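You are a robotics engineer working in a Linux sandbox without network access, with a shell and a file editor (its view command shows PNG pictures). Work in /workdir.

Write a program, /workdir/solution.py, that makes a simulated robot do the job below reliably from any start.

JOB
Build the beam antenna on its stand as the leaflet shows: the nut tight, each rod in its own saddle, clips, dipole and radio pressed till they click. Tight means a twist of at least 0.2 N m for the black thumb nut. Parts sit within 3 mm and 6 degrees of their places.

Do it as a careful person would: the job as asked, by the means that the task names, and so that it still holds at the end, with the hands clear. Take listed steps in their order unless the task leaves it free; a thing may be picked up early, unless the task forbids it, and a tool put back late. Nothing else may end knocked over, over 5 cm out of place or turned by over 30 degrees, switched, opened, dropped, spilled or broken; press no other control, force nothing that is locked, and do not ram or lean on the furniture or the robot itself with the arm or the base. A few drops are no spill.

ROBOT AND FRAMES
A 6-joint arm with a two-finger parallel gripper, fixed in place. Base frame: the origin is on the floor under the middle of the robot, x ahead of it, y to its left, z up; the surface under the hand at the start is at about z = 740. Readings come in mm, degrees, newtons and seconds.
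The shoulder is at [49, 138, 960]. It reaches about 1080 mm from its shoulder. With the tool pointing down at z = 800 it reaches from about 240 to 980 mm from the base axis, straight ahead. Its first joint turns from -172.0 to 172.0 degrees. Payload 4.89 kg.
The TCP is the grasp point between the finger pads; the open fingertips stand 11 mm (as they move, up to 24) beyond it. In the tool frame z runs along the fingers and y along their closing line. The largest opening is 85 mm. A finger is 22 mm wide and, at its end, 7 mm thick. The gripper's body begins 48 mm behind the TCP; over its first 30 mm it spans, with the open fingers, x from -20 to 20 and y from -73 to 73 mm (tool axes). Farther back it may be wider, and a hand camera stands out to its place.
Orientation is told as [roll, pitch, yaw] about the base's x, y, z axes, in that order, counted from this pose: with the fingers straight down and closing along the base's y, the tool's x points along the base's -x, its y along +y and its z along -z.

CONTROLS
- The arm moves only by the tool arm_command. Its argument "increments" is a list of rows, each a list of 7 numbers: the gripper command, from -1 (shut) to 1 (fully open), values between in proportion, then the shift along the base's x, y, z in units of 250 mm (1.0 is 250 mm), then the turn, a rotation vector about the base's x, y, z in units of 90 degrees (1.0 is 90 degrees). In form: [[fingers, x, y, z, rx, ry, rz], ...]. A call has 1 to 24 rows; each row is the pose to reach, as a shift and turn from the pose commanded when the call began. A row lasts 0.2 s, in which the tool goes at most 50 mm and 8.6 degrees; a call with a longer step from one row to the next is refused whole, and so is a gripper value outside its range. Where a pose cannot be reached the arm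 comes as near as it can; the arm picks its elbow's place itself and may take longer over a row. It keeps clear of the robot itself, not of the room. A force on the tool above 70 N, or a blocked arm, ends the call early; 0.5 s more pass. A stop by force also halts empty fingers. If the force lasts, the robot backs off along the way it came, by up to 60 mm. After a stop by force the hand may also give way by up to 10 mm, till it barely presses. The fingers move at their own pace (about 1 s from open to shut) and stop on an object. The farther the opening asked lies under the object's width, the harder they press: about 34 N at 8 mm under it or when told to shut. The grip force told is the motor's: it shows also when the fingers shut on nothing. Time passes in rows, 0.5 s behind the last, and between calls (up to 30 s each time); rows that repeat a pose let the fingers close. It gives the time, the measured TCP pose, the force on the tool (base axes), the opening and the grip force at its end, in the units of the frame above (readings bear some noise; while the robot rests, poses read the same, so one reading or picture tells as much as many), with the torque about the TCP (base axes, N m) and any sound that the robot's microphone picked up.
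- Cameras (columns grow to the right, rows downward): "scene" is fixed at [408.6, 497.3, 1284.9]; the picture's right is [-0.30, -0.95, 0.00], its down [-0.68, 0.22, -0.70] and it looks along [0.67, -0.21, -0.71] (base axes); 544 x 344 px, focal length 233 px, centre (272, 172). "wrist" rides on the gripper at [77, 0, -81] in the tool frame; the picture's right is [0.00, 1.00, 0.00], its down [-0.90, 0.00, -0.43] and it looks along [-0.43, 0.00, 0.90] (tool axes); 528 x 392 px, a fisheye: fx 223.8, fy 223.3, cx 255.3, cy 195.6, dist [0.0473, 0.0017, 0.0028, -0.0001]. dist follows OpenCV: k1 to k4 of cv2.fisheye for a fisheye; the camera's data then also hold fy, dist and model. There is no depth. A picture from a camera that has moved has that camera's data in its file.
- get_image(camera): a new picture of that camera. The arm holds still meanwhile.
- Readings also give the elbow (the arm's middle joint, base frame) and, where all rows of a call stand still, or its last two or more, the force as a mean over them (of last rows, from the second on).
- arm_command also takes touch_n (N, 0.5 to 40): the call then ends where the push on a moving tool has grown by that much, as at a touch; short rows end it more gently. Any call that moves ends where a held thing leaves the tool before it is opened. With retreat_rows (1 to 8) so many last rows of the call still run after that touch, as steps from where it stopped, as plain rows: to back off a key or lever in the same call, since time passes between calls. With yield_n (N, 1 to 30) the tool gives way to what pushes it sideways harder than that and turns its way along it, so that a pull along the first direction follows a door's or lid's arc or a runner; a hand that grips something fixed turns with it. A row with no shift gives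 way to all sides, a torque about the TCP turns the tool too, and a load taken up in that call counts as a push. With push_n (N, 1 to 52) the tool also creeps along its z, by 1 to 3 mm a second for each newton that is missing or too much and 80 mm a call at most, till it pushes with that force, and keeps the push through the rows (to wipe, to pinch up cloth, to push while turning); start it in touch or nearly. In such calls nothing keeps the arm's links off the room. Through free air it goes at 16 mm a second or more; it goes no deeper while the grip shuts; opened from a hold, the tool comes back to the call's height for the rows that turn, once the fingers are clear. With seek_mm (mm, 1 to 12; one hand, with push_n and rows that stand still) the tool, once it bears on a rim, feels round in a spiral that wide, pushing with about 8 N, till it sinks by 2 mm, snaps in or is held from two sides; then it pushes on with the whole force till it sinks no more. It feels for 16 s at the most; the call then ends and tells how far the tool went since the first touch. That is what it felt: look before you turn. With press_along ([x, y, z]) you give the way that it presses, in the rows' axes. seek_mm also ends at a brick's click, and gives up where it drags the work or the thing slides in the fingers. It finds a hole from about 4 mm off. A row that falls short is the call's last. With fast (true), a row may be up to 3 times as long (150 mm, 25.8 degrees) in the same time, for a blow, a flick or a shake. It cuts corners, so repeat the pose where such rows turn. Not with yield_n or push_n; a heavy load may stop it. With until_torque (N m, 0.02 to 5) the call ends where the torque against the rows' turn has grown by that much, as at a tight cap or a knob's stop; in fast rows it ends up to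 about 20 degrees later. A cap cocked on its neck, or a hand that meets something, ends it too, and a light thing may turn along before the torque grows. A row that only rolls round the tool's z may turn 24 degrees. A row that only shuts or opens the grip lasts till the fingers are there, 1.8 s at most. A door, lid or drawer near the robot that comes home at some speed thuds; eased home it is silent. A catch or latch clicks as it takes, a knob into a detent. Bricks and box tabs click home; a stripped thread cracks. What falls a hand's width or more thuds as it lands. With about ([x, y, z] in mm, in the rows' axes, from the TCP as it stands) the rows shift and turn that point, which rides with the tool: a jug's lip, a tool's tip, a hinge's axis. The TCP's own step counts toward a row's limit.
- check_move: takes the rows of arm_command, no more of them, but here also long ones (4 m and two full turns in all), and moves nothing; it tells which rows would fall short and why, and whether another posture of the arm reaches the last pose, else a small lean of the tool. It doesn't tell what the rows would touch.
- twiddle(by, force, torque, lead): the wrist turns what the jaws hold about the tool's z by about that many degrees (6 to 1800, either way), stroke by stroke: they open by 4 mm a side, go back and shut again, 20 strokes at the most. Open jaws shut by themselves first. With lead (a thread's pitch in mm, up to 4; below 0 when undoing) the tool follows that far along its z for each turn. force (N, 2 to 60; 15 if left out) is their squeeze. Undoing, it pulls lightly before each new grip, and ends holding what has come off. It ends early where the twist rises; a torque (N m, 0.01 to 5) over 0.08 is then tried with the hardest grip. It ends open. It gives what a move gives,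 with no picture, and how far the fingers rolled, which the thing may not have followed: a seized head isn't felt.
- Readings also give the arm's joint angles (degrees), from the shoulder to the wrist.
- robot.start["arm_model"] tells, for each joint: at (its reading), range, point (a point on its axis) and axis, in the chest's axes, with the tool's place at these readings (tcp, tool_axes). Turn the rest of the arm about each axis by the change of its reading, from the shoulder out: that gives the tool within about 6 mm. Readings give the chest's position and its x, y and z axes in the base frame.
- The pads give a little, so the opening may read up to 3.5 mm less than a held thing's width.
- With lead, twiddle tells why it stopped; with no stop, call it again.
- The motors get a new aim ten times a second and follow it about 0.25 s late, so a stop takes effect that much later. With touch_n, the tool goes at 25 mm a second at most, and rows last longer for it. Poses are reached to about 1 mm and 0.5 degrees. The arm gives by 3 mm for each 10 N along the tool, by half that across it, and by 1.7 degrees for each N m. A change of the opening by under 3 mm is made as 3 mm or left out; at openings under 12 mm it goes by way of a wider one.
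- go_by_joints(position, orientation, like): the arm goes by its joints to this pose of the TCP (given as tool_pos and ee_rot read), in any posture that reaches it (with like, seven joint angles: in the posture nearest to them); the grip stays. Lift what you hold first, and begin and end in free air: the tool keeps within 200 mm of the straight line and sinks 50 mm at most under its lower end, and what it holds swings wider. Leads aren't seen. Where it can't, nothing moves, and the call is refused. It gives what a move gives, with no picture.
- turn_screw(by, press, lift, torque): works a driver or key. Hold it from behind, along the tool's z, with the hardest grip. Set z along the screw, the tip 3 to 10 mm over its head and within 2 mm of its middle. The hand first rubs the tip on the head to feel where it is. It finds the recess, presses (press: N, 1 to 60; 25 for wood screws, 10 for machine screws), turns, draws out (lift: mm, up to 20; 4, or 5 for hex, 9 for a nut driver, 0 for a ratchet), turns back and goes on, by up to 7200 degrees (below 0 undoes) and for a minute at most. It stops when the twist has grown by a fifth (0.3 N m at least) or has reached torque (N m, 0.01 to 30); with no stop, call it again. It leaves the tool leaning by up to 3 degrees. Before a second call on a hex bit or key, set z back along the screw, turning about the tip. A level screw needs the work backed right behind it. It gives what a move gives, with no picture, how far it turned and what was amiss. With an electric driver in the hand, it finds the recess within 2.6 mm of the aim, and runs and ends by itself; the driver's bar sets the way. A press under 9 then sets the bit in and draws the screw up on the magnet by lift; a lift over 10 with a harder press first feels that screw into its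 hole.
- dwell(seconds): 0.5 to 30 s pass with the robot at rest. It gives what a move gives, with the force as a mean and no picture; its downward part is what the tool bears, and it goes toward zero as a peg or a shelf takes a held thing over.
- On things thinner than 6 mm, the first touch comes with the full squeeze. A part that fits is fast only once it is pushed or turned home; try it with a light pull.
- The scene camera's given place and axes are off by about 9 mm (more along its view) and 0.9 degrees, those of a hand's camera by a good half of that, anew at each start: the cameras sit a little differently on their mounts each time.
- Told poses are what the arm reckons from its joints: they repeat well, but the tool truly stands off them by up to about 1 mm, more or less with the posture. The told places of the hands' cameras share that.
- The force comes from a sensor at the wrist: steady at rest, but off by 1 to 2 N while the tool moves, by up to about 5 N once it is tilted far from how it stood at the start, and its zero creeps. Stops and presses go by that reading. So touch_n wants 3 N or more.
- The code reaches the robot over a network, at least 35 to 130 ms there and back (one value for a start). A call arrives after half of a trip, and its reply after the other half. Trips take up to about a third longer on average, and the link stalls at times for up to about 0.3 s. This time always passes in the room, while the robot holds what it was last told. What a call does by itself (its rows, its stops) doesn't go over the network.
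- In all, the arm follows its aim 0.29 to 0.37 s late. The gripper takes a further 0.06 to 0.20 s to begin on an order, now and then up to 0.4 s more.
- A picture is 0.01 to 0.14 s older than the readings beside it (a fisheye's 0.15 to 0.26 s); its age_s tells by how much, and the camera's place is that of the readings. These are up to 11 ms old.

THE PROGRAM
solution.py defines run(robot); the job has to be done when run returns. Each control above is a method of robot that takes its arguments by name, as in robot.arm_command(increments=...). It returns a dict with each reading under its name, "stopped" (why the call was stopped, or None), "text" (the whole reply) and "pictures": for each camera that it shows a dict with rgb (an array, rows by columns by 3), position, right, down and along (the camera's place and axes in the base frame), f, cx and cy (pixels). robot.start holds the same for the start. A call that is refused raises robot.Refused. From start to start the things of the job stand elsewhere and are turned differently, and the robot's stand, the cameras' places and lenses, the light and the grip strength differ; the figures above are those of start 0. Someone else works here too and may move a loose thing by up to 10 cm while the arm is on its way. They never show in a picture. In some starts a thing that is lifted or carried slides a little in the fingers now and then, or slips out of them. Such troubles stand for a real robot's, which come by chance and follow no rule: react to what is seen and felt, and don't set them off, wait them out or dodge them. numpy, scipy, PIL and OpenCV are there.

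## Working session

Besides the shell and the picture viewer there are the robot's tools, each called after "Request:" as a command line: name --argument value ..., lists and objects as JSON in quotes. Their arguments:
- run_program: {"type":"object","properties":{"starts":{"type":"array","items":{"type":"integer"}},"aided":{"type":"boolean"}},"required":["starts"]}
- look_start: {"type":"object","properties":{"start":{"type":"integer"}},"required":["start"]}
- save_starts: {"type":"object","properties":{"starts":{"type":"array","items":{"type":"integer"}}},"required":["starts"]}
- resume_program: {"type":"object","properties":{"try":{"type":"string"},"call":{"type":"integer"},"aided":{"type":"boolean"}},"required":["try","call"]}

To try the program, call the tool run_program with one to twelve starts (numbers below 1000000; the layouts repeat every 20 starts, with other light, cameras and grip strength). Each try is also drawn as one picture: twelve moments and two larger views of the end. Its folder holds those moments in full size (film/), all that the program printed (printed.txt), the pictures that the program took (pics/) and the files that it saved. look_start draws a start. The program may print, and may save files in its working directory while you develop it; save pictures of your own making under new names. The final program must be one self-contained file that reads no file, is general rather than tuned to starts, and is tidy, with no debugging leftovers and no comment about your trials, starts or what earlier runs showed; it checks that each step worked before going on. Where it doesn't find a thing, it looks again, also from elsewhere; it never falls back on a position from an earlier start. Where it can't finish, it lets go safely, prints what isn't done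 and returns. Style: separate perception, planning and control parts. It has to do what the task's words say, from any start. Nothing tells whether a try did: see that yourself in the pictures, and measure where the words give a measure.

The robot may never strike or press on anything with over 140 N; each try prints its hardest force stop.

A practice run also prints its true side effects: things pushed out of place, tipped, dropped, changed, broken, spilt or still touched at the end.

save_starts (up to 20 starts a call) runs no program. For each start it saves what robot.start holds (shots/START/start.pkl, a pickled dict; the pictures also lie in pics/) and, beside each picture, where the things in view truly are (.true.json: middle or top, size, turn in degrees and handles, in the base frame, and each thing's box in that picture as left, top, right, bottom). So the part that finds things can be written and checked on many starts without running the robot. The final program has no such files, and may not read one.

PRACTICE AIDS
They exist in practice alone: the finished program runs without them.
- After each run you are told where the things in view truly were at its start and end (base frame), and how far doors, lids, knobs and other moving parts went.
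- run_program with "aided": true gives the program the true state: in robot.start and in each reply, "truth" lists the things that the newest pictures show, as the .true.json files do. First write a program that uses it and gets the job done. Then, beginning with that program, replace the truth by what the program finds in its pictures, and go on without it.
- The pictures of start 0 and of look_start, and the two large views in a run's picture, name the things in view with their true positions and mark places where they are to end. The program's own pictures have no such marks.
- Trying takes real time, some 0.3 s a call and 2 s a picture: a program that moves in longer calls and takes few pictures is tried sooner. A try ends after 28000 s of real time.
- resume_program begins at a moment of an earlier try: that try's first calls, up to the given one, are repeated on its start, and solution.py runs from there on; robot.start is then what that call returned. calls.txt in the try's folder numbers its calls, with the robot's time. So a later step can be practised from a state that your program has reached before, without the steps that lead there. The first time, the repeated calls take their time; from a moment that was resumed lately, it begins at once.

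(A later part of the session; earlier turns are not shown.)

```bash
cd /workdir && cat src/43_tumbled.py src/50_reach.py src/51_grips.py
```

```text
# ----------------------------------------------------------------------------
# Perception: finding a lost part, wherever and however it has come to lie.
# ----------------------------------------------------------------------------

LEVEL = np.array([5.0, 5.0, 5.0, 0.2, 0.2, 15.0])
ASKEW = np.array([5.0, 5.0, 5.0, 15.0, 15.0, 15.0])


def confusable(look, other):
    if look in COLOURS and other in COLOURS:
        return abs(wrap(COLOURS[look][0] - COLOURS[other][0])) < 26
    return look == other


class Stain:
    """Where a view shows a kind's colour that no known thing accounts for."""

    def __init__(self, view, kind, things):
        self.view = view
        colours = view.rgb / view.white
        size = int(45 * view.focal[0] / (view.eye[2] - BENCH_Z)) | 1
        if kind.look == "dark":
            level = colours.max(2)
            mask = (level < 0.6 * ndimage.grey_closing(level, size)) & (np.ptp(colours, axis=2) < 0.3 * level + 6)
        else:
            mask = colour_score(colours, kind.look) > 0.5
            mask &= ~ndimage.grey_opening(mask, size)
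        alike = [([solid for solid in solids if confusable(kind.look, solid.look)], pose) for solids, pose in things]
        self.depths = np.where(view.clear & np.isinf(self._depths(alike)), self._depths(things), 0.0)
        self.away = ndimage.distance_transform_edt(~(mask & (self.depths > 0))) / view.focal[0]

    def _pixels(self, points):
        pixels = np.clip(np.rint(self.view.project(points)).astype(int), 0, np.array(self.view.clear.shape[::-1]) - 1)
        return pixels[..., 1], pixels[..., 0]

    def _depths(self, things):
        """For each pixel, how far off the nearest of some things is."""
        points = points_of(things)
        depths = np.full(self.view.clear.shape, np.inf)
        np.minimum.at(depths, self._pixels(points), np.linalg.norm(points - self.view.eye, axis=1))
        return ndimage.minimum_filter(depths, 5)

    def misses(self, points):
        """How far points lie beside the stain, up to 10 mm; NaN where they can't be seen."""
        pixels, far = self._pixels(points), np.linalg.norm(points - self.view.eye, axis=-1)
        return np.where(self.depths[pixels] > far - 6, np.minimum(self.away[pixels] * far, 10), np.nan)


def stained(stains, places):
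    """The points over some places that at least two views show within their stains, and hardly one beside it."""
    heights = BENCH_Z + np.arange(4, 115, 6)
    points = np.c_[np.repeat(places, len(heights), axis=0), np.tile(heights, len(places))]
    misses = np.array([stain.misses(points) for stain in stains])
    hits = (misses < 2.5).sum(0)
    return points[(hits >= 2) & (hits > 2 * (misses > 4).sum(0))]


def clusters(points, reach):
    """The places at which points crowd, the thickest crowd first."""
    while len(points) >= 4:
        tree = cKDTree(points)
        crowd = tree.query_ball_point(points, 14.0, return_length=True)
        if crowd.max() < 4:
            return
        middle = points[tree.query_ball_point(points[np.argmax(crowd)], reach)].mean(0)
        yield middle
        points = points[np.linalg.norm(points - points[np.argmax(crowd)], axis=1) > reach]


@lru_cache(maxsize=None)
def core_of(kind):
    """The middle of a kind's coloured solids, and points on them as seen from there."""
    points = surface_points(tuple(s for s in kind.solids if s.look == kind.look and s.half.min() > 0.1))
    middle = (points.min(0) + points.max(0)) / 2
    return shift(*middle), (points - middle)[np.linspace(0, len(points) - 1, 70).astype(int)]


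def middle_of(kind, pose):
    return (pose @ core_of(kind)[0])[:3, 3]


def size_of(kind):
    return np.abs(core_of(kind)[1]).max()


@lru_cache(maxsize=None)
def turnings(kind):
    """The quarter turns about a part's core that each make it look different."""
    found = {}
    for vector in Rotation.create_group("O").as_rotvec(degrees=True):
        solids = placed(kind.solids, turn(*vector) @ inverse(core_of(kind)[0]))
        shape = frozenset(tuple(np.rint(np.r_[s.pose[:3, 3], np.abs(s.pose[:3, :3]) @ s.half] + 0.01)) for s in solids)
        found.setdefault(shape, turn(*vector))
    return list(found.values())


def stain_cost(stains, points, rotations, places):
    """For many poses of some points, how badly they miss the stains or sink into the bench."""
    world = np.einsum("nij,kj->nki", rotations, points) + places[:, None]
    misses = [np.nan_to_num(stain.misses(world), nan=1.5).mean(1) for stain in stains]
    return np.mean(misses, axis=0) + 0.3 * np.maximum(BENCH_Z - world[..., 2].min(1), 0)


def fill_stains(stains, kind, seeds, level):
    """The pose of a part's core that best lies within the stains, by a random search that narrows."""
    random, points = np.random.default_rng(0), core_of(kind)[1]
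    free = np.array([0, 0, 1] if level else [1, 1, 1])
    rotations = Rotation.from_rotvec(random.uniform(-math.pi, math.pi, (2400, 3)) * free).as_matrix()
    rotations = rotations @ random.choice([rest[:3, :3] for rest in kind.rests], len(rotations))
    places = random.choice(seeds, len(rotations)) - np.einsum("nij,nj->ni", rotations,
                                                              random.choice(points, len(rotations)))
    for size, kept in zip(np.geomspace(8, 0.4, 14), np.geomspace(100, 10, 14).astype(int)):
        best = np.repeat(np.argsort(stain_cost(stains, points, rotations, places))[:kept], 600 // kept)
        steps = random.normal(0, size, (len(best), 6))
        steps[::600 // kept] = 0
        rotations = Rotation.from_rotvec(steps[:, 3:] * free / size_of(kind)).as_matrix() @ rotations[best]
        places = places[best] + steps[:, :3] / 2
    pose = shift(*places[0])
    pose[:3, :3] = rotations[0]
    return pose


def squared(kind, pose):
    """Takes the meaningless spin out of a round part's pose, so that one of its cross axes lies level."""
    x, y, z = pose[2, :3]
    if kind in RODS.values():
        return pose @ turn(y=math.degrees(math.atan2(x, z)))
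    return pose if kind.period else pose @ turn(z=math.degrees(math.atan2(y, x)))


def fit_tumbled(views, kind, point, things, screens):
    """Fits a part that lies in any way near a point; the fit's share is less if nothing would bear it."""
    stains = [Stain(view, kind, things) for view in views]
    middle, core = core_of(kind)
    skin = surface_points(tuple(kind.solids))
    steps = np.arange(-35 - size_of(kind), 36 + size_of(kind), 3.0)
    seeds = stained(stains, point[:2] + np.stack(np.meshgrid(steps, steps), -1).reshape(-1, 2))
    bearers, guesses, fits = cKDTree(points_of(things)), [], [Fit(None, 0.0, 0)]
    spans = np.array([3, 3, 0, 0, 0, math.degrees(2.5 / size_of(kind))])
    for level in (True, False) if len(seeds) else ():
        cores = fill_stains(stains, kind, seeds, level) @ np.array(turnings(kind))
        costs = stain_cost(stains, core, cores[:, :3, :3], cores[:, :3, 3])
        for pose in cores[costs < min(costs.min() + 1.2, 3.0)] @ inverse(middle):
            guesses.append((pose, LEVEL if level else ASKEW, 0.04 if level else 0.08))
            height = apply(pose, skin)[:, 2].min() - BENCH_Z
            if level and height < 12:
                guesses.append((raised(pose, 0.2 - height), LYING, 0.0))
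    for pose, freedom, doubt in guesses:
        fit = fit_level(views, kind.solids, pose, spans, freedom, screens, middle_of(kind, pose))
        points = apply(fit.pose, skin)
        gap = min(points[:, 2].min() - BENCH_Z, max(bearers.query(points)[0].min() - 1.0, 0))
        doubt += 0.04 * np.clip(abs(gap) - 1.2, 0, 6)
        fits.append(Fit(squared(kind, fit.pose), fit.share - doubt, fit.count))
    return max(fits, key=lambda fit: (fit.share - 0.6) * fit.count ** 0.5)

# ----------------------------------------------------------------------------
# Planning: where the hand can go.
# ----------------------------------------------------------------------------

DOWN = turn(y=180)           # the tool's axes with the fingers straight down


def hand_at(x, y, z, yaw=0.0):
    return upright(x, y, z, yaw) @ DOWN


def near(a, b, length, angle):
    off = untwist(inverse(a) @ b)
    return np.linalg.norm(off[:3]) <= length and np.linalg.norm(off[3:]) <= angle


class Reach:
    """The limits that the arm's length and its wrist set to the hand."""

    def __init__(self, start):
        model = start["arm_model"]
        points = np.array(model["point"]) + start["chest position"]
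        across = np.array(model["axis"][1])
        flat = points - np.outer((points - points[0]) @ across, across)
        self.shoulder = points[0]
        self.side = (points[6] - points[0]) @ across
        self.length = np.linalg.norm(flat[3] - flat[1]) + np.linalg.norm(flat[4] - flat[3])
        self.link = abs((points[6] - points[5]) @ unit(model["axis"][5]))
        self.hand = abs((np.array(model["tcp"]) + start["chest position"] - points[5]) @ unit(model["axis"][6]))
        self.roll_limit = model["range"][6][1]

    def wrist(self, pose):
        """The wrist's frame for a tool pose: x along its link, y along the arm's level axes."""
        middle = pose[:3, 3] - self.hand * pose[:3, 2]
        x, y, _ = middle - self.shoulder
        swing = math.atan2(y, x) - math.asin(min(self.side / math.hypot(x, y), 1.0))
        across = np.array([-math.sin(swing), math.cos(swing), 0.0])
        link = unit(np.cross(pose[:3, 2], across))
        frame = shift(*middle)
        frame[:3, :3] = np.c_[link, across, np.cross(link, across)]
        return frame

    def wrist_solids(self):
        return [block((-self.link - 50, 50), (-self.side - 55, 50), (-50, 50))]

    def posture(self, pose):
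        """The first joint's angle, the wrist's roll, and how far the arm is stretched (1 at most)."""
        wrist = self.wrist(pose)
        link = wrist[:3, 0]
        roll = math.atan2(-pose[:3, 0] @ np.cross(pose[:3, 2], link), -pose[:3, 0] @ link)
        stretch = np.linalg.norm(apply(wrist, (-self.link, -self.side, 0)) - self.shoulder) / self.length
        return heading(wrist), math.degrees(roll), stretch

    def allows(self, pose):
        _, roll, stretch = self.posture(pose)
        return abs(roll) < self.roll_limit - 12 and 0.35 < stretch < 0.992

    def within(self, pose, stretch=0.996):
        """A pose, drawn towards the robot as far as the arm's length asks."""
        while self.posture(pose)[2] > stretch:
            pose = shift(*-2 * unit(self.wrist(pose)[:2, 3])) @ pose
        return pose

    def line(self, start, end, step, turn_step):
        """Poses after start, in a line as straight as the reach allows; the hand turns the way that the wrist can."""
        (swing, roll, _), (end_swing, end_roll, _) = self.posture(start), self.posture(end)
        guess = (end_swing - end_roll) - (swing - roll)
        spin = guess + wrap(heading(end) - heading(start) - guess)
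        lean = untwist(inverse(start) @ turn(z=-spin) @ end)[3:]
        count = math.ceil(max(distance(start, end) / step, math.hypot(spin, *lean) / turn_step, 1))
        poses = []
        for share in np.arange(1, count + 1) / count:
            pose = turn(z=share * spin) @ start @ turn(*share * lean)
            pose[:3, 3] = start[:3, 3] + share * (end - start)[:3, 3]
            poses.append(self.within(pose))
        if max(map(distance, [start, *poses], poses)) > 48:
            return self.line(start, end, 0.8 * step, 0.8 * turn_step)
        return poses


def heading(tool):
    """The hand's yaw, told by its closing line, which stays nearly level."""
    return math.degrees(math.atan2(-tool[0, 1], tool[1, 1]))


def slant(tool):
    """How far the fingers are from pointing straight down."""
    return 180 - lean_of(tool)



# ----------------------------------------------------------------------------
# Planning: how the parts can be gripped.
# ----------------------------------------------------------------------------

@dataclass(frozen=True)
class Pinch:
    """A pair of faces by which a part can be taken."""
    point: tuple
    closing: float           # 0 closes along the part's y, 90 along its x
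    width: float
    depths: tuple            # how far past the point the fingertips may go: down, sideways and up
    cost: float = 0.0
    swing: float = 180.0     # the hand may come from so far round the closing line

    def tool(self, flip, tilt):
        """The tool's pose in the part's frame, swung by tilt about the closing line.

        The fingertips stop short of the sides that they point to, for on these the part may stand.
        """
        way = np.array([math.sin(math.radians(tilt)), math.cos(math.radians(tilt))])
        depths = np.array([self.depths[1], self.depths[0 if way[1] > 0 else 2]]) - 11 * np.abs(way[::-1])
        facing = np.abs(way) > 0.45
        tip = np.sign(way) * depths if facing.all() else way * depths[facing] / np.abs(way[facing])
        return (shift(*self.point) @ turn(z=self.closing + flip) @ DOWN @ shift(tip[0], 0, tip[1])
                @ turn(y=tilt) @ shift(z=-finger_length(self.width)))


MAKESHIFT = 5.0              # a pinch that costs so much serves only to shift a part or turn it over
PINCHES = {
    BOOM: ([Pinch((x, 0, 9), 0, 20, (6, 14, 0), abs(x) / 6) for x in (0, 12, -12)]
           + [Pinch((SADDLE_X[colour], 0, 20), 90, 28, (3.5, 8, 0), MAKESHIFT) for colour in ("green", "yellow")]),
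    NUT: [Pinch((0, 0, 9), 0, 28, (4, 12, 3))],
    CLIP: [Pinch((0, 0, 8), 0, 16, (3, 12, 3)), Pinch((0, 0, 8), 90, 28, (4, 6, 3), 2, 15),
           Pinch((0, 0, 6.5), 90, 28, (4.5, 6, 4.5), MAKESHIFT)],
    DIPOLE: ([Pinch((0, 0, 11), 90, 34, (6, 12, 6))]
             + [Pinch((x, 0, 10), 0, 28, (8, 6, 8), MAKESHIFT) for x in (11, -11)]),
    RADIO: [Pinch((0, 0, 24), 0, 20, (7, 8, 10)), Pinch((0, 0, 36), 0, 20, (8, 8, 3), MAKESHIFT),
            Pinch((0, 0, 8), 0, 20, (3, 8, 10), MAKESHIFT)],
    **{rod: [Pinch((0, side * y, 0), 90, width, (4, 14, 4), cost) for side in (1, -1) for y, width, cost in
             ((23.5, 12, 0), (30, 12, 2), (16, 12, MAKESHIFT), (8, 12, MAKESHIFT), (48, 6, MAKESHIFT + 3))]
       for rod in RODS.values()},
}


def boxed(columns, low, high):
    """Those of the points, given as three rows, that lie in a box."""
    inside = (columns > low[:, None]) & (columns < high[:, None])
    return columns[:, inside[0] & inside[1] & inside[2]]


class Clutter:
    """All that stands in the way, as points."""

    def __init__(self, things):
        self.points = points_of(things)
        self._columns = np.ascontiguousarray(self.points.T)

    def room(self, solids, poses, enough=12.0):
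        """The least gap that solids leave to the clutter at these poses, up to `enough`."""
        middles = np.array([solid.pose[:3, 3] for solid in solids])
        spans = np.array([np.abs(solid.pose[:3, :3]) @ solid.half for solid in solids])
        lows, highs, least = middles - spans, middles + spans, enough
        for pose in poses:
            local = boxed(pose[:3, :3].T @ (self._columns - pose[:3, 3:]), lows.min(0) - least, highs.max(0) + least)
            for solid, low, high in zip(solids, lows, highs) if local.size else ():
                close = boxed(local, low - least, high + least)
                if close.size:
                    least = min(least, solid.gap(close.T).min())
                if least < 0:
                    return least
        return least


@lru_cache(maxsize=None)
def grips_of(kind, swing, makeshift=False):
    """(pinch, the tool in the part's frame) for the grips that are swung no further than this."""
    part = Clutter([(kind.solids, shift())])
    grips = [(pinch, pinch.tool(flip, tilt)) for pinch in PINCHES[kind] if makeshift or pinch.cost < MAKESHIFT
             for flip in (0, 180) for tilt in range(-165, 181, 15) if abs(tilt) <= min(swing, pinch.swing)]
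    return [(pinch, grip) for pinch, grip in grips if part.room(hand_solids(pinch.width + 4), [grip]) > 1.0]
```

```bash
cd /workdir && cat src/52_planner.py src/60_arm.py src/62_survey.py
```

```text
# ----------------------------------------------------------------------------
# Planning: picks, paths and parking places.
# ----------------------------------------------------------------------------

NUT_STROKE = 76.0            # longer strokes would sweep the fingers into the saddles


@dataclass
class Transfer:
    """How a part goes from where it lies to a goal."""
    pinch: Pinch
    grip: np.ndarray         # the tool in the part's frame
    source: np.ndarray       # the part's pose, or one of its lookalikes
    opening: float           # the fingers' opening as they come in
    back: float              # the hand comes in along its axis from so far back
    cost: float
    goal: np.ndarray = None


@dataclass
class Drag:
    """How the hand drags a part along the bench."""
    landing: np.ndarray      # here the open hand comes down,
    start: np.ndarray        # here it shuts,
    end: np.ndarray          # and here it lets go
    width: float


def backed(tool, length):
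    return tool @ shift(z=-length)


class Planner:
    """Chooses grips and ways that the arm can manage without touching anything."""

    LOOK_BACK = 50.0         # the hand looks at a part from so far behind its grip
    LET_GO = 7.0             # it opens by so much to let go
    SLANT = 64.0             # and slants by so much at most

    def __init__(self, reach, scene):
        self.reach, self.scene = reach, scene
        self.shunned = []    # the tool's poses at which a grip has failed

    def _arm_fits(self, clutter, tool):
        """Whether the arm reaches a pose with its wrist clear of the bench and all on it."""
        if slant(tool) > self.SLANT or not self.reach.allows(tool):
            return False
        if slant(tool) < 20:
            return True
        wrist, solids = self.reach.wrist(tool), self.reach.wrist_solids()
        leans_out = tool[:2, 2] @ unit(tool[:2, 3]) < -0.3
        return (lowest(solids, wrist) > BENCH_Z + 25 and clutter.room(solids, [wrist]) > 10 and (
            not leans_out or self.scene.bench.open_at(placed(hand_solids(0), tool) + placed(solids, wrist), tool[0, 3])))

    def hand_room(self, clutter, tool, width, opening):
        """The least gap round the hand as it comes in along its axis and shuts."""
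        way = [backed(tool, length) for length in (0, 12, 25, self.LOOK_BACK)]
        if not (self._arm_fits(clutter, tool) and self._arm_fits(clutter, way[-1])
                and min(lowest(hand_solids(gap), tool) for gap in (width, opening)) > BENCH_Z + 1.0):
            return -1.0
        room = clutter.room(hand_solids(opening), way)
        return min(room, clutter.room(hand_solids(width), [tool])) if room > 0 else room

    def awkwardness(self, tool):
        """Favours an upright hand, and a wrist near its middle, which keeps the camera on the robot's side."""
        return (self.reach.posture(tool)[1] / 90) ** 2 + slant(tool) / 8

    def _way_out(self, clutter, tool, solids):
        """How far the hand must draw back with these solids till the way up is clear; None if it never is."""
        for back in (self.LOOK_BACK, 80.0, 110.0, 140.0):
            door = backed(tool, back)
            way = [backed(tool, length) for length in np.arange(25, back, 15)]
            if not self._arm_fits(clutter, door) or clutter.room(solids, way) < 2:
                return None
            if clutter.room(solids, [raised(door, height) for height in range(0, 100, 15)]) >= 4:
                return back
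        return None

    def picks(self, kind, pose, clutter, grips, least=2.0):
        """Yields the ways to take a part that lies at a pose, as transfers without a goal."""
        for source, (pinch, grip) in itertools.product(lookalikes(kind, pose), grips):
            tool = source @ grip
            for spare in (16.0, 9.0):
                opening = pinch.width + spare
                room = self.hand_room(clutter, tool, pinch.width, opening)
                back = room >= least and self._way_out(
                    clutter, tool, hand_solids(opening) + placed(kind.solids, inverse(grip)))
                if back:
                    cost = (pinch.cost + self.awkwardness(tool) + 6 / room + 8 / spare
                            + 10 * sum(near(tool, old, 6, 10) for old in self.shunned))
                    yield Transfer(pinch, grip, source, opening, back, cost)
                    break

    def _transfer(self, picks, goals, clutter):
        """The best of the picks by which a part can be brought to one of the goals, or None."""
        best = None
        for way in sorted(picks, key=lambda way: way.cost):
            for goal in goals if best is None or way.cost < best.cost else ():
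                tool, width = goal @ way.grip, way.pinch.width
                room = self.hand_room(clutter, tool, width, width + self.LET_GO)
                cost = way.cost + self.awkwardness(tool) + 6 / max(room, 1e-3)
                descent = [raised(tool, height) for height in range(20, 100, 15)]
                if room >= 0.5 and (best is None or cost < best.cost) and clutter.room(hand_solids(width), descent) > 2:
                    best = replace(way, goal=goal, cost=cost)
        return best

    def mounting(self, part, swing):
        """The way to bring a part straight to its seat, with the grip swung no further than this; else None."""
        goal, clutter = self.scene.goal(part), Clutter(self.scene.things([part]))
        goals = lookalikes(part.kind, goal)
        if part.kind is NUT:
            goals, swing = [goal @ turn(z=yaw + NUT_STROKE / 2) for yaw in (0, 180)], 0
        return self._transfer(self.picks(part.kind, part.pose, clutter, grips_of(part.kind, swing)), goals, clutter)

    def can_let_go(self, clutter, kind, tool, width):
        """Whether the hand may go to a pose with a part and open there; the nut it must hold straight."""
        straight = kind is not NUT or slant(tool) < 4
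        return straight and self.hand_room(clutter, tool, width, width + self.LET_GO) >= 0

    def nut_grip(self, seat, yaw):
        """The tool's pose round the seated nut, turned by yaw from straight across the boom."""
        return min((seat @ turn(z=yaw) @ grip for _, grip in grips_of(NUT, 0)), key=self.awkwardness)

    def pushing(self, part, height):
        """The tool's pose with the shut fingertips on top of a seated part, or None."""
        clutter = Clutter(self.scene.things([part]))
        top = self.scene.goal(part) @ shift(z=height)
        tools = [top @ turn(z=yaw) @ DOWN @ turn(y=tilt) @ shift(11 * np.sign(tilt), 0, -finger_length(0))
                 for tilt in (0, 15, -15, 30, -30) for yaw in (0, 90, 180, 270)]
        return min((tool for tool in tools if self.hand_room(clutter, tool, 0.0, 0.0) >= 1),
                   key=self.awkwardness, default=None)

    def shut_in(self):
        """The loose parts that couldn't be taken in their turn, with the earlier ones mounted."""
        scene, found = self.scene, []
        for turn_number, part in enumerate(scene.parts):
            if not part.mounted and part.pose is not None and part is not scene.boom:
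                earlier = scene.parts[:turn_number]
                clutter = Clutter(scene.things([part, *earlier]) + [(p.kind.solids, scene.goal(p)) for p in earlier])
                if not any(self.picks(part.kind, part.pose, clutter, next_grips(part.kind, part.pose), least=3.0)):
                    found.append(part)
        return found

    def _free_places(self, part, rest):
        """Places on the bare bench, the nearest first: for each, the poses in which a part is easy to take."""
        scene, kind = self.scene, part.kind
        clutter = Clutter(scene.things([part]) + [(p.kind.solids, scene.goal(p)) for p in scene.parts])
        crowd = cKDTree(clutter.points[:, :2])
        outline = surface_points(tuple(kind.solids))[::7]
        tried = [np.full(2, np.inf)]
        for spot in sorted(scene.bench.spots(), key=lambda spot: np.linalg.norm(spot - part.pose[:2, 3])):
            if np.linalg.norm(tried - spot, axis=1).min() < 45:
                continue
            poses = [upright(*spot, BENCH_Z, heading(part.pose) + yaw) @ rest for yaw in range(0, 360, 45)]
            poses = [pose for pose in poses for points in [apply(pose, outline)[:, :2]]
                     if scene.bench.room(points).min() > 20 and crowd.query(points)[0].min() > 32]
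            if poses:
                tried.append(spot)
                yield [pose for pose in poses if any(self.picks(kind, pose, clutter, next_grips(kind, pose), 8.0))]

    def parking(self, part):
        """The way to bring a part to a free place on the bench, as upright as may be; else None."""
        kind, clutter = part.kind, Clutter(self.scene.things([part]))
        for grips in (next_grips(kind, part.pose), grips_of(kind, 180, True)):
            picks = list(self.picks(kind, part.pose, clutter, grips))
            for rest in kind.rests:
                fitting = [way for way in picks if slant(rest @ way.grip) < self.SLANT]
                for poses in itertools.islice(self._free_places(part, rest), 10 if fitting else 0):
                    way = self._transfer(fitting, poses, clutter)
                    if way:
                        return way
        return None

    def _hand_fits(self, clutter, tool, solids):
        return (self._arm_fits(clutter, tool) and lowest(solids, tool) > BENCH_Z + 1
                and clutter.room(solids, [tool], 2) > 1)

    def _snatches(self, part, itself, clutter):
        """Yields (tool, width) for the ways to have the fingers round a part, however it is turned to them."""
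        middle = middle_of(part.kind, part.pose)
        far = max(itself.points - middle, key=np.linalg.norm)
        spots = [middle + share * far for share in ((0, 0.7, -0.7) if size_of(part.kind) > 30 else (0,))]
        for spot, yaw, tilt, height, past in itertools.product(
                spots, range(0, 360, 30), (0, 20, -20, 40, -40, 52, -52, 60, -60), (2, 6), (6, 0)):
            tips = hand_at(*spot[:2], max(spot[2] - 12, BENCH_Z) + height, yaw)
            tips = tips @ shift(past * np.sign(tilt), 0, -11 * abs(math.sin(math.radians(tilt)))) @ turn(y=tilt)
            x, y, z = apply(inverse(tips), itself.points).T
            between = y[(np.abs(x) < 11) & (z < 0)]
            if len(between) >= 12 and np.ptp(between) < 55:
                width = np.ptp(between)
                tool = tips @ shift(0, between.min() + width / 2, -finger_length(width))
                if self._hand_fits(clutter, tool, hand_solids(width + self.LET_GO)):
                    yield tool, width

    def dragging(self, part):
        """The way to drag a part that can't be taken properly furthest into the open; else None."""
        clutter, itself = Clutter(self.scene.things([part])), Clutter([(part.kind.solids, part.pose)])
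        crowd, points = cKDTree(clutter.points[:, :2]), itself.points[::25]

        @lru_cache(maxsize=None)
        def openness(step):
            return np.minimum(crowd.query((points + step)[:, :2], k=200)[0].mean(1), 65).mean()

        best, most = None, openness((0, 0, 0)) + 2
        snatches = sorted(self._snatches(part, itself, clutter), key=lambda it: it[1] / 4 + self.awkwardness(it[0]))
        for tool, width in snatches[:20]:
            hand = hand_solids(width + self.LET_GO)
            from_above = (self._way_out(clutter, tool, hand) == self.LOOK_BACK
                          and self.hand_room(clutter, tool, width, width + self.LET_GO) > 1)
            for yaw in range(0, 360, 30):
                ends = [shift(*length * turn(z=yaw)[:3, 0]) @ tool for length in range(10, 170, 10)]
                way_in = [backed(tool, length) for length in (16, 8)] if from_above else ends
                for end in ends if itself.room(hand, [*way_in, tool], 2) > 1.5 else ():
                    step = (end - tool)[:3, 3]
                    if not (self._hand_fits(clutter, end, hand)
                            and clutter.room(part.kind.solids, [shift(*step + 3 * UP) @ part.pose], 2) > 0
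                            and self.scene.bench.under(points + step + 30 * unit(step)).all()):
                        break
                    worth = openness(tuple(step.round())) - 0.03 * np.linalg.norm(step) - 0.1 * width
                    if worth > most and self._way_out(clutter, end, hand) == self.LOOK_BACK:
                        best, most = Drag(tool if from_above else end, tool, end, width), worth
        return best

    def route(self, start, end, solids, clutter):
        """Corners of a way up, across and down on which the solids, riding on the tool, keep clear."""
        floor = BENCH_Z + 170 if max(slant(start), slant(end)) > 20 else BENCH_Z
        for height in np.arange(max(start[2, 3], end[2, 3], floor), BENCH_Z + 330, 12.0):
            over_start, over_end = (self.reach.within(raised(pose, height - pose[2, 3])) for pose in (start, end))
            across = self.reach.line(over_start, over_end, 14.0, 6.0)
            if lowest(solids, over_start) > BENCH_Z + 12 and clutter.room(solids, across) >= 12:
                break
        return over_start, over_end, end


def next_grips(kind, pose):
    """The grips that bring a part nearer to its seat: from above if it is upright, else those that turn it."""
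    swing = max(15 * round(lean_of(pose) / 15) - 30, 0)
    return grips_of(kind, swing, swing > 0)

# ----------------------------------------------------------------------------
# Control: moving the arm.
# ----------------------------------------------------------------------------

class Setback(Exception):
    """A step didn't go as planned; it may be tried again."""


def tool_pose(reply):
    pose = shift(*reply["tool_pos"])
    pose[:3, :3] = Rotation.from_euler("xyz", reply["ee_rot"], degrees=True).as_matrix()
    return pose @ DOWN


class Arm:
    """The robot's controls in terms of poses."""

    ROWS = 20
    GIVE = 0.3               # mm that the arm gives for each newton along the tool

    def __init__(self, robot, mount):
        self.robot, self.mount = robot, mount
        self.reach = Reach(robot.start)
        self.asked_opening = FULL_OPENING
        self.clicks = 0
        self._note(robot.start)
        self.aim = self.pose     # the pose that the motors were last given

    def _note(self, reply):
        self.pose, self.opening = tool_pose(reply), reply["width"]
        self.force = np.array(reply["contact_force"], float)
        self.stop = (reply.get("stopped") or "").split("; the commanded")[0]
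        heard = [line for line in reply.get("text", "").splitlines() if line.startswith("heard")]
        self.clicks += any("snap" in line or "click" in line for line in heard)

    def _call(self, control, **arguments):
        try:
            reply = control(**arguments)
        except self.robot.Refused as refusal:
            raise Setback(f"a move was refused ({refusal})") from refusal
        self._note(reply)
        if not self.stop and "out of reach" in reply["text"]:
            self.stop = "out of reach"

    def _row(self, pose, opening):
        rotation = untwist(pose @ inverse(self.aim))[3:]
        fingers = float(np.clip(2 * opening / FULL_OPENING - 1, -1, 1))
        return [fingers, *((pose - self.aim)[:3, 3] / 250).tolist(), *(rotation / 90).tolist()]

    def follow(self, poses, openings=None, **options):
        """Runs through poses, a row each; tells whether nothing stopped the arm."""
        steps = list(zip(poses, openings or [self.asked_opening] * len(poses)))
        for first in range(0, len(steps), self.ROWS):
            batch = steps[first:first + self.ROWS]
            self._call(self.robot.arm_command, increments=[self._row(*step) for step in batch], **options)
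            self.aim, self.asked_opening = batch[-1]
            if self.stop:
                self.aim = self.pose
                return False
        return True

    def _legs(self, corners, step, turn_step):
        poses = [self.aim]
        for corner in corners:
            poses += self.reach.line(poses[-1], corner, step, turn_step)
        return poses[1:]

    def travel(self, *corners, pace=36.0):
        """Goes through free air by straight legs."""
        poses = self._legs(corners, pace, 7.0)
        arrived = self.follow(poses + poses[-1:] * 2) and near(self.pose, self.aim, 4.0, 2.0)
        trust = 0.3 if near(self.pose, self.aim, 1.2, 0.8) else 1.0
        self.aim = self.aim @ twist(trust * untwist(inverse(self.aim) @ self.pose))
        if not arrived:
            raise Setback(self.stop or "the arm didn't get where it was sent")

    def feel(self, *corners, force=5.0, pace=4.0):
        """Goes slowly by straight legs; tells whether it touched something on the way."""
        return not self.follow(self._legs(corners, pace, 3.0), touch_n=force)

    def set_opening(self, opening):
        self.follow([self.aim], [max(opening, 0.0)])

    def open_wide(self):
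        if self.asked_opening < FULL_OPENING:
            self.set_opening(FULL_OPENING)

    def press(self, force, rows=6, **options):
        """Pushes straight down with a force."""
        if self.follow([self.aim] * rows, push_n=force, press_along=[0.0, 0.0, -1.0], **options):
            self.aim = raised(self.aim, (self.pose - self.aim)[2, 3] - self.GIVE * self.force[2])

    def rolling(self, angle, sink=0.0):
        """Rows that roll the tool about its own axis, as it sinks along it."""
        count = math.ceil(abs(angle) / 20)
        return [self.aim @ upright(0, 0, sink * k / count, angle * k / count) for k in range(1, count + 1)]

    def twiddle(self, **options):
        self._call(self.robot.twiddle, **options)
        self.aim, self.asked_opening = self.pose, self.opening

    def look(self):
        picture = self.robot.get_image(camera="wrist")["pictures"]["wrist"]
        return View(picture, self.mount, self.pose, self.opening)


# ----------------------------------------------------------------------------
# Control: carrying the camera about.
# ----------------------------------------------------------------------------

OVERVIEW_Z = BENCH_Z + 310
SWEEP = ((570, 0), (570, 400), (780, 330), (780, 0), (440, 220), (640, -220), (600, 580), (860, 170))
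CALIBRATION = ((-90, 210, 80), (-90, 120, 0), (0, 120, 0), (90, 120, 0), (90, 210, 80), (0, 230, -110))


class Surveyor:
    """Takes the pictures from which the scene is known."""

    def __init__(self, arm, scene, hand):
        self.arm, self.scene, self.hand = arm, scene, hand
        self.rounds = 0

    def look_from(self, x, y, z):
        """Looks down, with the fingers open, from as near to a place as the arm reaches."""
        arm = self.arm
        target = arm.reach.within(hand_at(x, y, z), 0.99)
        height = max(z, arm.aim[2, 3])
        arm.travel(*(raised(pose, height - pose[2, 3]) for pose in (arm.aim, target)), target, pace=45)
        arm.open_wide()
        return arm.look()

    def _viewpoints(self):
        """Places to look from: round the last known place of a lost part, then over the whole bench."""
        close = [spot + offset for spot in self.scene.lost_at for offset in ((0, -90), (0, 90), (110, 0))]
        offset = 45 * np.array([math.sin(2 * self.rounds), math.sin(3 * self.rounds)])
        self.rounds += 1
        return [*close, *(SWEEP + offset)]

    def survey(self):
        """Looks over the bench till the stand and all loose parts are found, or all of it is seen."""
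        scene, overviews, searched = self.scene, [], 0
        for spot in self._viewpoints():
            overviews.append(self.look_from(*spot, OVERVIEW_Z))
            if scene.stand is None and len(overviews) >= 4:
                self._calibrate(overviews)
            if scene.stand is not None and len(overviews) >= 2:
                scene.search(overviews[searched:], overviews)
                searched = len(overviews)
                if not scene.mislaid():
                    break
        if scene.stand is None:
            raise Setback("the stand isn't to be seen")
        scene.bench = scene.bench or Bench(scene.stand[:2, 3])
        scene.bench.add(overviews)
        if scene.mislaid():
            scene.mirages.clear()

    def hunt(self, part):
        """Seeks a part that may lie in any way: from above by its colour, then from close by its shape."""
        scene, stains, tried = self.scene, [], [np.full(3, np.inf)]
        seat = scene.goal(part)[:3, 3]
        if any(np.linalg.norm(seat[:2] - spot) < 40 for spot in scene.lost_at) and self._look_close(part, seat):
            return
        for spot in self._viewpoints():
            stains.append(Stain(self.look_from(*spot, OVERVIEW_Z), part.kind, scene.things()))
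            suspects = scene.suspects(stains, part.kind) if len(stains) >= 3 else ()
            fresh = (point for point in suspects if np.linalg.norm(tried - point, axis=1).min() > 40)
            for point in itertools.islice(fresh, 1):
                tried.append(point)
                if self._look_close(part, point):
                    return

    def _look_close(self, part, point):
        views = list(self.hand.views_round(point, part.kind))
        return len(views) >= 2 and self.scene.identify(views, part, point)

    def _calibrate(self, overviews):
        """Looks at the stand from several sides and heights, to learn its place and the camera's."""
        sightings = [(view, find_stand(view, view.tool[:2, 3], 380)) for view in overviews]
        sightings = [(view, pose) for view, pose in sightings if pose is not None]
        if not sightings:
            return
        views = [view for view, _ in sightings]
        stand = fit_mount(views, [pose for _, pose in sightings]).pose
        for yaw, height, aside in CALIBRATION:
            self.arm.travel(hand_at(*stand[:2, 3], BENCH_Z + height, yaw) @ shift(-35, aside), pace=45)
            view = self.arm.look()
            pose = find_stand(view, stand[:2, 3], 80)
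            if pose is not None:
                poses = [stand] * len(views) + [pose]
                views.append(view)
                stand = fit_mount(views, poses).pose
        if len(views) >= 5:
            self.scene.stand = toward_pin(views, stand)

    def antenna_views(self):
        """Pictures from above both halves of the boom."""
        places = apply(self.scene.goal(self.scene.boom), [(-95, 0, 0), (95, 0, 0)])
        return [self.look_from(x - 50, y, BENCH_Z + 200) for x, y, _ in places]
```

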